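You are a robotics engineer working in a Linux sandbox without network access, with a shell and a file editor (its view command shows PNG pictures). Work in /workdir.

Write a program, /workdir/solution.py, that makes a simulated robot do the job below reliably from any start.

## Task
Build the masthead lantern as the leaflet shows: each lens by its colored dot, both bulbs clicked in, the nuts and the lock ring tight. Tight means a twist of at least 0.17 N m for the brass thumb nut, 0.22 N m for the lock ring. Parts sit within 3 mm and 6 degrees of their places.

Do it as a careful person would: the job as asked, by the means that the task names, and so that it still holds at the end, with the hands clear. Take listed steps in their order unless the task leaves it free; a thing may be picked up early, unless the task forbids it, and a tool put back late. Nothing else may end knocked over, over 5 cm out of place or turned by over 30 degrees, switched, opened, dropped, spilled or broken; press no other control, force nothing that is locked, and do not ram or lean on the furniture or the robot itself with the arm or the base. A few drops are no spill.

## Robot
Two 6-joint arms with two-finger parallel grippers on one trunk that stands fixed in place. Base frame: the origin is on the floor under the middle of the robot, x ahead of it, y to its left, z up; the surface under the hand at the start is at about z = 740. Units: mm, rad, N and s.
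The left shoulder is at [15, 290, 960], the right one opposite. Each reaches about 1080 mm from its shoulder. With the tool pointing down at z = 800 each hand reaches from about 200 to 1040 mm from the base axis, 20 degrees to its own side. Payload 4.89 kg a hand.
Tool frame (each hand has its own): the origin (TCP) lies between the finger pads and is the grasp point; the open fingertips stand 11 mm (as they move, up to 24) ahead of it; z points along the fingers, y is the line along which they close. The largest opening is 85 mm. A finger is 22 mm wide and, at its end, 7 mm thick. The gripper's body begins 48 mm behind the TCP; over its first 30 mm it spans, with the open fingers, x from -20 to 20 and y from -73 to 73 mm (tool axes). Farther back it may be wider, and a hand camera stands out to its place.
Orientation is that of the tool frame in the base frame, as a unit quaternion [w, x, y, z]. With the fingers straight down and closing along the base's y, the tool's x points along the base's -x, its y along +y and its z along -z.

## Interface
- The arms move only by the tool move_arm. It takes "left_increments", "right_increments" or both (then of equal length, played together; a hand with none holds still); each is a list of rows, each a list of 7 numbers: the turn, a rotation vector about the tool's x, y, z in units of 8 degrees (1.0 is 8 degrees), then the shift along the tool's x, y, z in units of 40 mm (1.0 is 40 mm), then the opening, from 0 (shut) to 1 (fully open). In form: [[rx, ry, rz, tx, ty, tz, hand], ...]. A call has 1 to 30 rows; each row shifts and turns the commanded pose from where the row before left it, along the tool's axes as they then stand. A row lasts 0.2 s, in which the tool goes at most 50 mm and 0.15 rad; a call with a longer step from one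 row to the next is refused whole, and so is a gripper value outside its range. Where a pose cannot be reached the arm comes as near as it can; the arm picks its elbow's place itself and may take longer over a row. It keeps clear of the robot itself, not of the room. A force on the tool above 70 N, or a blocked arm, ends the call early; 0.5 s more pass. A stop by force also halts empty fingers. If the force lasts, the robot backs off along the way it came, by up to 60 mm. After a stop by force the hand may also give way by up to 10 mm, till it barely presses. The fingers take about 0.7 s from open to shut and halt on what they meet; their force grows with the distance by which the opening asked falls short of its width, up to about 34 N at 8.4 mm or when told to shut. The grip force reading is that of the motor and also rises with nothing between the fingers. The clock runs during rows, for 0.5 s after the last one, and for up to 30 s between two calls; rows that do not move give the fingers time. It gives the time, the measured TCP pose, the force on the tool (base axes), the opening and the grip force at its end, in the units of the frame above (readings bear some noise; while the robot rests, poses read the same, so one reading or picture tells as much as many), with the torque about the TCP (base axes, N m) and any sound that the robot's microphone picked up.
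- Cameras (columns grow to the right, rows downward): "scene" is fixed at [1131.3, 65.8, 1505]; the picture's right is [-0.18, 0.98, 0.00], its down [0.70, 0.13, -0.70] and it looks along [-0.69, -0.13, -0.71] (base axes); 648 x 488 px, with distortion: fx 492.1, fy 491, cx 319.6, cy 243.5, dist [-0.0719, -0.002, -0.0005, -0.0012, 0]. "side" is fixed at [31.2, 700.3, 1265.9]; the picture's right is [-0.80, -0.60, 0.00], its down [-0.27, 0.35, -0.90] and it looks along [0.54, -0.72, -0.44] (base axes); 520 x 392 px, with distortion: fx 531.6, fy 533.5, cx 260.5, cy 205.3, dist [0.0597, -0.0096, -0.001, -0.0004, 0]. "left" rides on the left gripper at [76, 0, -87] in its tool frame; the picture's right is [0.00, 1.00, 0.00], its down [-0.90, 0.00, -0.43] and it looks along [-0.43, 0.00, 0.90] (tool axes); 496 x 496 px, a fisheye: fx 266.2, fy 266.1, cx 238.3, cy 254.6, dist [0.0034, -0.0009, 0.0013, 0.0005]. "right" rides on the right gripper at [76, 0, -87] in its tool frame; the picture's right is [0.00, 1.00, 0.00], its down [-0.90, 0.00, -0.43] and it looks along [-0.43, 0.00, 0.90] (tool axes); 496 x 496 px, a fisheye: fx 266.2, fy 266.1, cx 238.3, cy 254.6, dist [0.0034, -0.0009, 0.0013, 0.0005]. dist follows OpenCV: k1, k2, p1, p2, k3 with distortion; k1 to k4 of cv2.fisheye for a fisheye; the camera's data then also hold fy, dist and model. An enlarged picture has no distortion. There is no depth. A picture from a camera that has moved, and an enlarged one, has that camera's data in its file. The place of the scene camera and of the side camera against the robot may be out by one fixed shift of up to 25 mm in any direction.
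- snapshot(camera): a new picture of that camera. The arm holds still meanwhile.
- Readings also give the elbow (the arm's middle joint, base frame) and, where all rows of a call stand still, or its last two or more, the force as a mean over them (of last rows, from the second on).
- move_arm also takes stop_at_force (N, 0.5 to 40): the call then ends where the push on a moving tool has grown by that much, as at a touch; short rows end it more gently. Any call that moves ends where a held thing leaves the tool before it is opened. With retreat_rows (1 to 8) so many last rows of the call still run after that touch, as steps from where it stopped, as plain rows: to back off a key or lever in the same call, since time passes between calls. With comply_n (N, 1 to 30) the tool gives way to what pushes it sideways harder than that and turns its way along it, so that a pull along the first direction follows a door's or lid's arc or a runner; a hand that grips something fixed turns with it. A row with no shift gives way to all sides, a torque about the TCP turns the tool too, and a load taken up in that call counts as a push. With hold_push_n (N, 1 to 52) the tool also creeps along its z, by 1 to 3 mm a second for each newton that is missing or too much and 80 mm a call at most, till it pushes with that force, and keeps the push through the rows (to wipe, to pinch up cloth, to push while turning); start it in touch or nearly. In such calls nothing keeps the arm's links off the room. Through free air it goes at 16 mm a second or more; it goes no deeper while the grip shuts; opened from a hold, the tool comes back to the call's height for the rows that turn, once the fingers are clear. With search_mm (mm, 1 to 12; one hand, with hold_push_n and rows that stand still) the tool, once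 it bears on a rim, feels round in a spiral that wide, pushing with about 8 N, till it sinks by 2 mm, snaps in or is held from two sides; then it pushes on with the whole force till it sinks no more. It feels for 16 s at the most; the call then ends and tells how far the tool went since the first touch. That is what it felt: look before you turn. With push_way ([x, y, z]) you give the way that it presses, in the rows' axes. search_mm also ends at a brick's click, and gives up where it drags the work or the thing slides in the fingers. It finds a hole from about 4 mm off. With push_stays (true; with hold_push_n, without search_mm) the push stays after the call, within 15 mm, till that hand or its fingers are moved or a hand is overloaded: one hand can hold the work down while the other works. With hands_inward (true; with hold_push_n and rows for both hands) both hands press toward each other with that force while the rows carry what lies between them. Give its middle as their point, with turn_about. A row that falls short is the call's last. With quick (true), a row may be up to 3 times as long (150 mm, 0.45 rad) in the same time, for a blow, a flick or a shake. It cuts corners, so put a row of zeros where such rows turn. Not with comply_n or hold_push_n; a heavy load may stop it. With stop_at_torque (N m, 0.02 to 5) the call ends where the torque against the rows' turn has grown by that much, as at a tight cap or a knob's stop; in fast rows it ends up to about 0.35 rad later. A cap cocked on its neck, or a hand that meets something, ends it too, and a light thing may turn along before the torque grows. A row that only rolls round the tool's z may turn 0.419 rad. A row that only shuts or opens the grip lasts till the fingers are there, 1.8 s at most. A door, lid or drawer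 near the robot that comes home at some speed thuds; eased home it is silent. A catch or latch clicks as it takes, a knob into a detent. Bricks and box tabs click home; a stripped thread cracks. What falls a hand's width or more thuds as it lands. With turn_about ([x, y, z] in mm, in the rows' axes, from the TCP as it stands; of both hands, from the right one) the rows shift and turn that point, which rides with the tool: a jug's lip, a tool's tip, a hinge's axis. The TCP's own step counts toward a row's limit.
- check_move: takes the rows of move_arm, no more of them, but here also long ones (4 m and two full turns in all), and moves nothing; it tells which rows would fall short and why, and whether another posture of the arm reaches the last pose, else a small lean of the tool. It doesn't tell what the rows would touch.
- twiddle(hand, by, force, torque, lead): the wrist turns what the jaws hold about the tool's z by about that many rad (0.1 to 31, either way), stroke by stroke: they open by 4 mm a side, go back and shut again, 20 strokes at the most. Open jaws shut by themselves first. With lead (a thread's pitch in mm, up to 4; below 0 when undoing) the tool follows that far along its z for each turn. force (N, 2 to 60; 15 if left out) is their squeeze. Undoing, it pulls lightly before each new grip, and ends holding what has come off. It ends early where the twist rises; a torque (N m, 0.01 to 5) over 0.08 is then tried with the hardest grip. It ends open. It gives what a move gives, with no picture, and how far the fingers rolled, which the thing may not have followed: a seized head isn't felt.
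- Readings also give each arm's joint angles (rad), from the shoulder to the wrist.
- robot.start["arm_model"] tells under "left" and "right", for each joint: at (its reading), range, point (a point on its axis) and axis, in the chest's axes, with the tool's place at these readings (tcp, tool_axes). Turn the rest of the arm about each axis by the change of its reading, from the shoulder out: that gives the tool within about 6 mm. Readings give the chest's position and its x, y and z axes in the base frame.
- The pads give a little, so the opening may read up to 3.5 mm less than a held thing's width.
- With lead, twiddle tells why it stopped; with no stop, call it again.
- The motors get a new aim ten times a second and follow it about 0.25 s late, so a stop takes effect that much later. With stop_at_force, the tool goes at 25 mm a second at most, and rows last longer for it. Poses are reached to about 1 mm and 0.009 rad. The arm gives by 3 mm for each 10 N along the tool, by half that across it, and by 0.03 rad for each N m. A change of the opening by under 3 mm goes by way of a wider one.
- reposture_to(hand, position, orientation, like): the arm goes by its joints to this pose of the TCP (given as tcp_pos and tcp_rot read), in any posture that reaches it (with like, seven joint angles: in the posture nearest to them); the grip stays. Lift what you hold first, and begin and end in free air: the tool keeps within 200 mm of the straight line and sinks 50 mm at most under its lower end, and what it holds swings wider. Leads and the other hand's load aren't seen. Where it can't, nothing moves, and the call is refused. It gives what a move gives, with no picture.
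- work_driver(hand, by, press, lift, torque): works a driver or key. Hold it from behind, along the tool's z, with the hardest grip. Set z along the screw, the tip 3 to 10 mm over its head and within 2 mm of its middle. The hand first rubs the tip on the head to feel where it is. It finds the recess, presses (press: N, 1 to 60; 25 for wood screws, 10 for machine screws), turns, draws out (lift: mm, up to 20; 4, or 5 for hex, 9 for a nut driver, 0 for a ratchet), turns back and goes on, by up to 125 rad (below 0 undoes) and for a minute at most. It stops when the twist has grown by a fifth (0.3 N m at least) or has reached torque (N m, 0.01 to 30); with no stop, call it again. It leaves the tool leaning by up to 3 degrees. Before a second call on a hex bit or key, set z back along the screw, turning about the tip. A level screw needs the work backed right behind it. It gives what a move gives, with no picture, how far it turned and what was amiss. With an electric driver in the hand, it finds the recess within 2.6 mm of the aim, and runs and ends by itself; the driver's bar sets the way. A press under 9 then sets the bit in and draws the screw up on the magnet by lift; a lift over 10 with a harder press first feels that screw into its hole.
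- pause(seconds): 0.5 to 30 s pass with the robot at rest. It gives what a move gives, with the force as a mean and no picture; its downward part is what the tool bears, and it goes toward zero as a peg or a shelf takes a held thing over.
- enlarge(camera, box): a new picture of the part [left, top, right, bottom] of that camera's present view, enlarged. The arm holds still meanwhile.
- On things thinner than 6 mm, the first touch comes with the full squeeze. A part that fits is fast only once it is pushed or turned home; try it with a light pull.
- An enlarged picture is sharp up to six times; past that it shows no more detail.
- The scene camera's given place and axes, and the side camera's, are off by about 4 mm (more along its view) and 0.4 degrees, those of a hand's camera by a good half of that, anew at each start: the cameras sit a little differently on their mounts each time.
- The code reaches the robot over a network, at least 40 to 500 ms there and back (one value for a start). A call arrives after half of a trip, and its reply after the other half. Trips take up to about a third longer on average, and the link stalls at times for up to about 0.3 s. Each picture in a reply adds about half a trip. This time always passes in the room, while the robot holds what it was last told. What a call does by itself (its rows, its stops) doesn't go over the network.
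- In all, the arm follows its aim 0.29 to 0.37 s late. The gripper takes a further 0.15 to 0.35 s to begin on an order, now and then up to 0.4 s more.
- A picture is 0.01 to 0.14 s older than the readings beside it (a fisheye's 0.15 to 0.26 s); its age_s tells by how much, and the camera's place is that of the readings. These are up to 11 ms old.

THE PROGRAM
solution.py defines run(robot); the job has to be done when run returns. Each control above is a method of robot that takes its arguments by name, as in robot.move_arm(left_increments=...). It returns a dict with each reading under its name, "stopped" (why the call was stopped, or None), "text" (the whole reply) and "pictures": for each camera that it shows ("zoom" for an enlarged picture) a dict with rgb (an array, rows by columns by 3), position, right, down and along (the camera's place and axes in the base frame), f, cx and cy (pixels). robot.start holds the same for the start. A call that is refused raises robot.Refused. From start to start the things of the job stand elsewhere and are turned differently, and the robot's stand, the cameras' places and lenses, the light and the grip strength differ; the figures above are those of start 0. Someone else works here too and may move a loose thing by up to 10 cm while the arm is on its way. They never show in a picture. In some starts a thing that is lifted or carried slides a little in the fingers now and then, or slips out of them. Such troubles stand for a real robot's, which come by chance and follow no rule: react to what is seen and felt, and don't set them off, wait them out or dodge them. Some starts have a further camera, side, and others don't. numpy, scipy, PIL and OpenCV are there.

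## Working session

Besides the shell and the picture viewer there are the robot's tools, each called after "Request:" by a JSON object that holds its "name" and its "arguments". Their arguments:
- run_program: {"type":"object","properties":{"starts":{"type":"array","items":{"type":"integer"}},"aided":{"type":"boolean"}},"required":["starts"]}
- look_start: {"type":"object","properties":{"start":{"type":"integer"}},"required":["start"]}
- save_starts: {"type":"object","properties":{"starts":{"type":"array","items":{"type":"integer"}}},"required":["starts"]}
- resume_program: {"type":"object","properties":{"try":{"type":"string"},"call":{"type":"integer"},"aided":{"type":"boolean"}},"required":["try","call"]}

Start 0 reads:
time_s: 0.0
left_tcp_pos: [549.7, 109.0, 1091.9]
left_tcp_rot: [0.0, -0.001, 1.0, 0.0]
left_ft_force: [-0.6, 0.2, 0.3]
left_moment: [0.03, 0.02, -0.02]
left_width: 85.3
left_grip_force: 0.1
left_joint angles: [0.333, 0.178, 0.0, 1.506, 1.684, 1.571, 0.333]
left_elbow: [128.8, 389.9, 1378.4]
right_tcp_pos: [533.7, -411.0, 1014.9]
right_tcp_rot: [-0.001, -0.001, 1.0, 0.001]
right_ft_force: [0.4, 1.0, 1.0]
right_moment: [-0.02, -0.04, 0.02]
right_width: 85.2
right_grip_force: 0.0
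right_joint angles: [-0.269, -0.037, 0.0, 1.939, 1.901, 1.569, -0.271]
right_elbow: [45.7, -410.8, 1383.6]
chest position: [0.2, -0.1, 959.9]
chest axes: [[1.0, 0.0004, 0.0], [-0.0004, 1.0, 0.0], [0.0, 0.0, 1.0]]
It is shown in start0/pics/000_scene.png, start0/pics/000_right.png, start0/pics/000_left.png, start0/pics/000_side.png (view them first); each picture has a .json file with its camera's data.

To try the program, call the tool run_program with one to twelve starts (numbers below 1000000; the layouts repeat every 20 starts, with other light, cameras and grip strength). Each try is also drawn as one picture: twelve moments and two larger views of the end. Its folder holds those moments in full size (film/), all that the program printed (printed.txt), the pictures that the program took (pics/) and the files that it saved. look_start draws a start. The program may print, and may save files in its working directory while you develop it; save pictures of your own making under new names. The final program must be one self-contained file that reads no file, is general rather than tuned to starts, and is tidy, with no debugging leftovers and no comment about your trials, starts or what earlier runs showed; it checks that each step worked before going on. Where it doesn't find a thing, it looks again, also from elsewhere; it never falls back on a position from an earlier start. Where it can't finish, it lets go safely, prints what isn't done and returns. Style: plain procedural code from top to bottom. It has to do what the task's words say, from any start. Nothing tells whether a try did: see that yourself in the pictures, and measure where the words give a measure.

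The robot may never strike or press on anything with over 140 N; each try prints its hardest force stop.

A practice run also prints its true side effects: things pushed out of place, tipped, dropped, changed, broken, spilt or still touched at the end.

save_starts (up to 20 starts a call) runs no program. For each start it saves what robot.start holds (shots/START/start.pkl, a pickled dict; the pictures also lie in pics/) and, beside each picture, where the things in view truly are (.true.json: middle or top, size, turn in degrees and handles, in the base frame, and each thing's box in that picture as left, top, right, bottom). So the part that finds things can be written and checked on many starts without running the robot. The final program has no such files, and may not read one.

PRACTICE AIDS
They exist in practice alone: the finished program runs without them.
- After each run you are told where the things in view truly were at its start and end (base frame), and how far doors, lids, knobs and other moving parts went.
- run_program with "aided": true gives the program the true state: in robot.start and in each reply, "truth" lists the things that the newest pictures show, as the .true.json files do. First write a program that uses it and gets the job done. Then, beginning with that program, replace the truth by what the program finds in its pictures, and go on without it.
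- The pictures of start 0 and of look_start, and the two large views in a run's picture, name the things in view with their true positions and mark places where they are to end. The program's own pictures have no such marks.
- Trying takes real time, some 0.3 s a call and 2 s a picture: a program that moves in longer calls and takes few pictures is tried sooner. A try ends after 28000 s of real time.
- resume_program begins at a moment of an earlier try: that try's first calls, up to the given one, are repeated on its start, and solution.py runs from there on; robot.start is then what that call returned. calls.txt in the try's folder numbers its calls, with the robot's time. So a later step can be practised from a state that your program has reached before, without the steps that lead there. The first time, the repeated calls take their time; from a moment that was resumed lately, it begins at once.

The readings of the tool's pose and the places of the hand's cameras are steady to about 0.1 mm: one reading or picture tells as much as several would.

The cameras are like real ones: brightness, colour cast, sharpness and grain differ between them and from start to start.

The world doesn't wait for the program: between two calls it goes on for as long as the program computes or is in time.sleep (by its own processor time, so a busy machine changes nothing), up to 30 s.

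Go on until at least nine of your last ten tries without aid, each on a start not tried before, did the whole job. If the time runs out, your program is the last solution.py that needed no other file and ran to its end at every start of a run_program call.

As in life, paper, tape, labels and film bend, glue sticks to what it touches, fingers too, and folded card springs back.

```bash
cd /workdir && ls -laR . | head -50 && cat start0/pics/*.json && nproc && free -g && python3 -V
```

```text
.:
total 16
drwxr-xr-x  4 agent agent 4096 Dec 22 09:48 .
drwxr-xr-x 22 root  root  4096 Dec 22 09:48 ..
drwxr-xr-x  2 agent agent 4096 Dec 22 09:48 pics
drwxr-xr-x  3 agent agent 4096 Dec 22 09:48 start0

./pics:
total 8
drwxr-xr-x 2 agent agent 4096 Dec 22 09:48 .
drwxr-xr-x 4 agent agent 4096 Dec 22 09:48 ..

./start0:
total 12
drwxr-xr-x 3 agent agent 4096 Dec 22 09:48 .
drwxr-xr-x 4 agent agent 4096 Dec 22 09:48 ..
drwxr-xr-x 2 agent agent 4096 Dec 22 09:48 pics

./start0/pics:
total 1400
drwxr-xr-x 2 agent agent   4096 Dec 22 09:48 .
drwxr-xr-x 3 agent agent   4096 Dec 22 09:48 ..
-rw-r--r-- 1 agent agent    268 Jan  1  1970 000_left.json
-rw-r--r-- 1 agent agent 333992 Jan  1  1970 000_left.png
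-rw-r--r-- 1 agent agent    268 Jan  1  1970 000_right.json
-rw-r--r-- 1 agent agent 330848 Jan  1  1970 000_right.png
-rw-r--r-- 1 agent agent    275 Jan  1  1970 000_scene.json
-rw-r--r-- 1 agent agent 435435 Jan  1  1970 000_scene.png
-rw-r--r-- 1 agent agent    272 Jan  1  1970 000_side.json
-rw-r--r-- 1 agent agent 301024 Jan  1  1970 000_side.png
{"position": [473.8, 109.3, 1178.5], "right": [-0.0027, 1.0, 0.0011], "down": [0.9026, 0.002, 0.4305], "along": [0.4305, 0.0022, -0.9026], "f": 266.2, "cx": 238.3, "cy": 254.6, "fy": 266.1, "dist": [0.0034, -0.0009, 0.0013, 0.0005], "model": "fisheye", "age_s": 0.241}{"position": [458.0, -410.4, 1102.3], "right": [-0.0036, 1.0, 0.003], "down": [0.9034, 0.002, 0.4288], "along": [0.4288, 0.0043, -0.9034], "f": 266.2, "cx": 238.3, "cy": 254.6, "fy": 266.1, "dist": [0.0034, -0.0009, 0.0013, 0.0005], "model": "fisheye", "age_s": 0.191}{"position": [1131.3, 65.8, 1505.0], "right": [-0.1835, 0.983, 0.0], "down": [0.7002, 0.1307, -0.7019], "along": [-0.6899, -0.1288, -0.7123], "f": 492.1, "cx": 319.6, "cy": 243.5, "fy": 491.0, "dist": [-0.0719, -0.002, -0.0005, -0.0012, 0], "model": "radial", "age_s": 0.037}{"position": [31.2, 700.3, 1265.9], "right": [-0.8004, -0.5995, 0.0], "down": [-0.265, 0.3537, -0.897], "along": [0.5378, -0.718, -0.4419], "f": 531.6, "cx": 260.5, "cy": 205.3, "fy": 533.5, "dist": [0.0597, -0.0096, -0.001, -0.0004, 0], "model": "radial", "age_s": 0.024}2
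               total        used        free      shared  buff/cache   available
Mem:               3           0           3           0           0           3
Swap:              0           0           0
Python 3.13.15
```

View /workdir/start0/pics/000_scene.png

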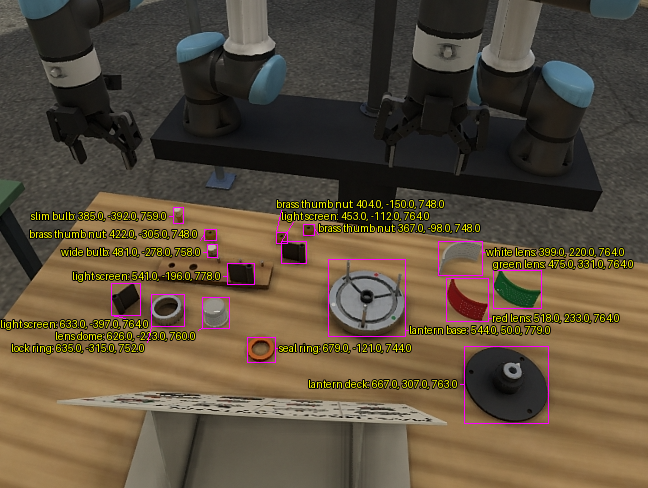

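View /workdir/start0/pics/000_right.png

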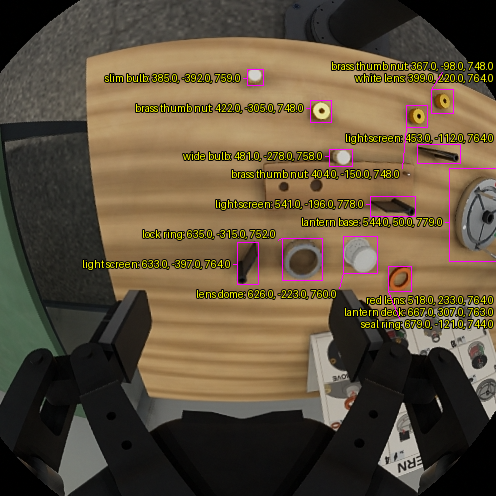

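View /workdir/start0/pics/000_left.png

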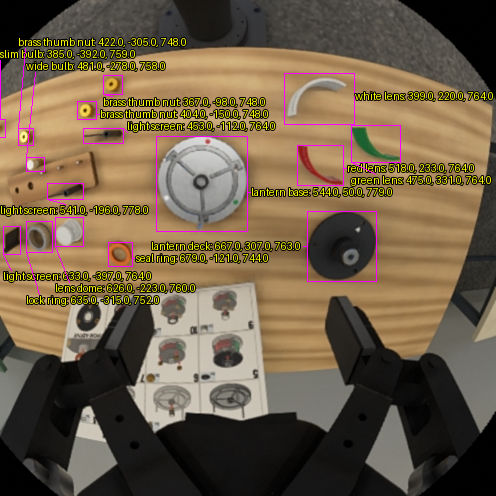

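View /workdir/start0/pics/000_side.png

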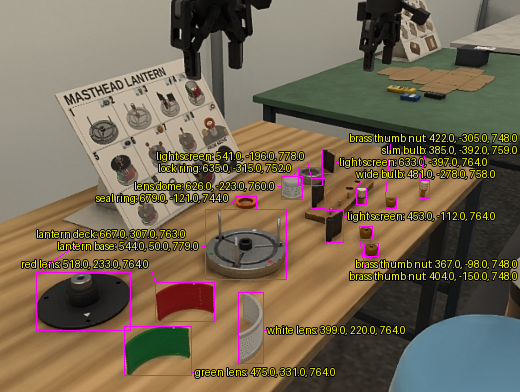

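Request:
{"name": "save_starts", "arguments": {"starts": [0,1,2,3,4,5,6,7,8,9,10,11,12,13,14,15,16,17,18,19]}}

```text
shots/0: start.pkl, pics/000_scene.true.json, pics/000_right.true.json, pics/000_left.true.json, pics/000_side.true.json
shots/1: start.pkl, pics/000_scene.true.json, pics/000_right.true.json, pics/000_left.true.json, pics/000_side.true.json
shots/2: start.pkl, pics/000_scene.true.json, pics/000_right.true.json, pics/000_left.true.json, pics/000_side.true.json
shots/3: start.pkl, pics/000_scene.true.json, pics/000_right.true.json, pics/000_left.true.json, pics/000_side.true.json
shots/4: start.pkl, pics/000_scene.true.json, pics/000_right.true.json, pics/000_left.true.json, pics/000_side.true.json
shots/5: start.pkl, pics/000_scene.true.json, pics/000_right.true.json, pics/000_left.true.json, pics/000_side.true.json
shots/6: start.pkl, pics/000_scene.true.json, pics/000_right.true.json, pics/000_left.true.json, pics/000_side.true.json
shots/7: start.pkl, pics/000_scene.true.json, pics/000_right.true.json, pics/000_left.true.json, pics/000_side.true.json
shots/8: start.pkl, pics/000_scene.true.json, pics/000_right.true.json, pics/000_left.true.json, pics/000_side.true.json
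shots/9: start.pkl, pics/000_scene.true.json, pics/000_right.true.json, pics/000_left.true.json, pics/000_side.true.json
shots/10: start.pkl, pics/000_scene.true.json, pics/000_right.true.json, pics/000_left.true.json, pics/000_side.true.json
shots/11: start.pkl, pics/000_scene.true.json, pics/000_right.true.json, pics/000_left.true.json, pics/000_side.true.json
shots/12: start.pkl, pics/000_scene.true.json, pics/000_right.true.json, pics/000_left.true.json, pics/000_side.true.json
shots/13: start.pkl, pics/000_scene.true.json, pics/000_right.true.json, pics/000_left.true.json, pics/000_side.true.json
shots/14: start.pkl, pics/000_scene.true.json, pics/000_right.true.json, pics/000_left.true.json, pics/000_side.true.json
shots/15: start.pkl, pics/000_scene.true.json, pics/000_right.true.json, pics/000_left.true.json, pics/000_side.true.json
shots/16: start.pkl, pics/000_scene.true.json, pics/000_right.true.json, pics/000_left.true.json, pics/000_side.true.json
shots/17: start.pkl, pics/000_scene.true.json, pics/000_right.true.json, pics/000_left.true.json, pics/000_side.true.json
shots/18: start.pkl, pics/000_scene.true.json, pics/000_right.true.json, pics/000_left.true.json, pics/000_side.true.json
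shots/19: start.pkl, pics/000_scene.true.json, pics/000_right.true.json, pics/000_left.true.json, pics/000_side.true.json
```

```bash
cd /workdir && ls -R shots | head -40; ls pics | head
```

```text
shots:
0
1
10
11
12
13
14
15
16
17
18
19
2
3
4
5
6
7
8
9

shots/0:
pics
start.pkl

shots/0/pics:
000_left.json
000_left.png
000_left.true.json
000_right.json
000_right.png
000_right.true.json
000_scene.json
000_scene.png
000_scene.true.json
000_side.json
000_side.png
000_side.true.json
```

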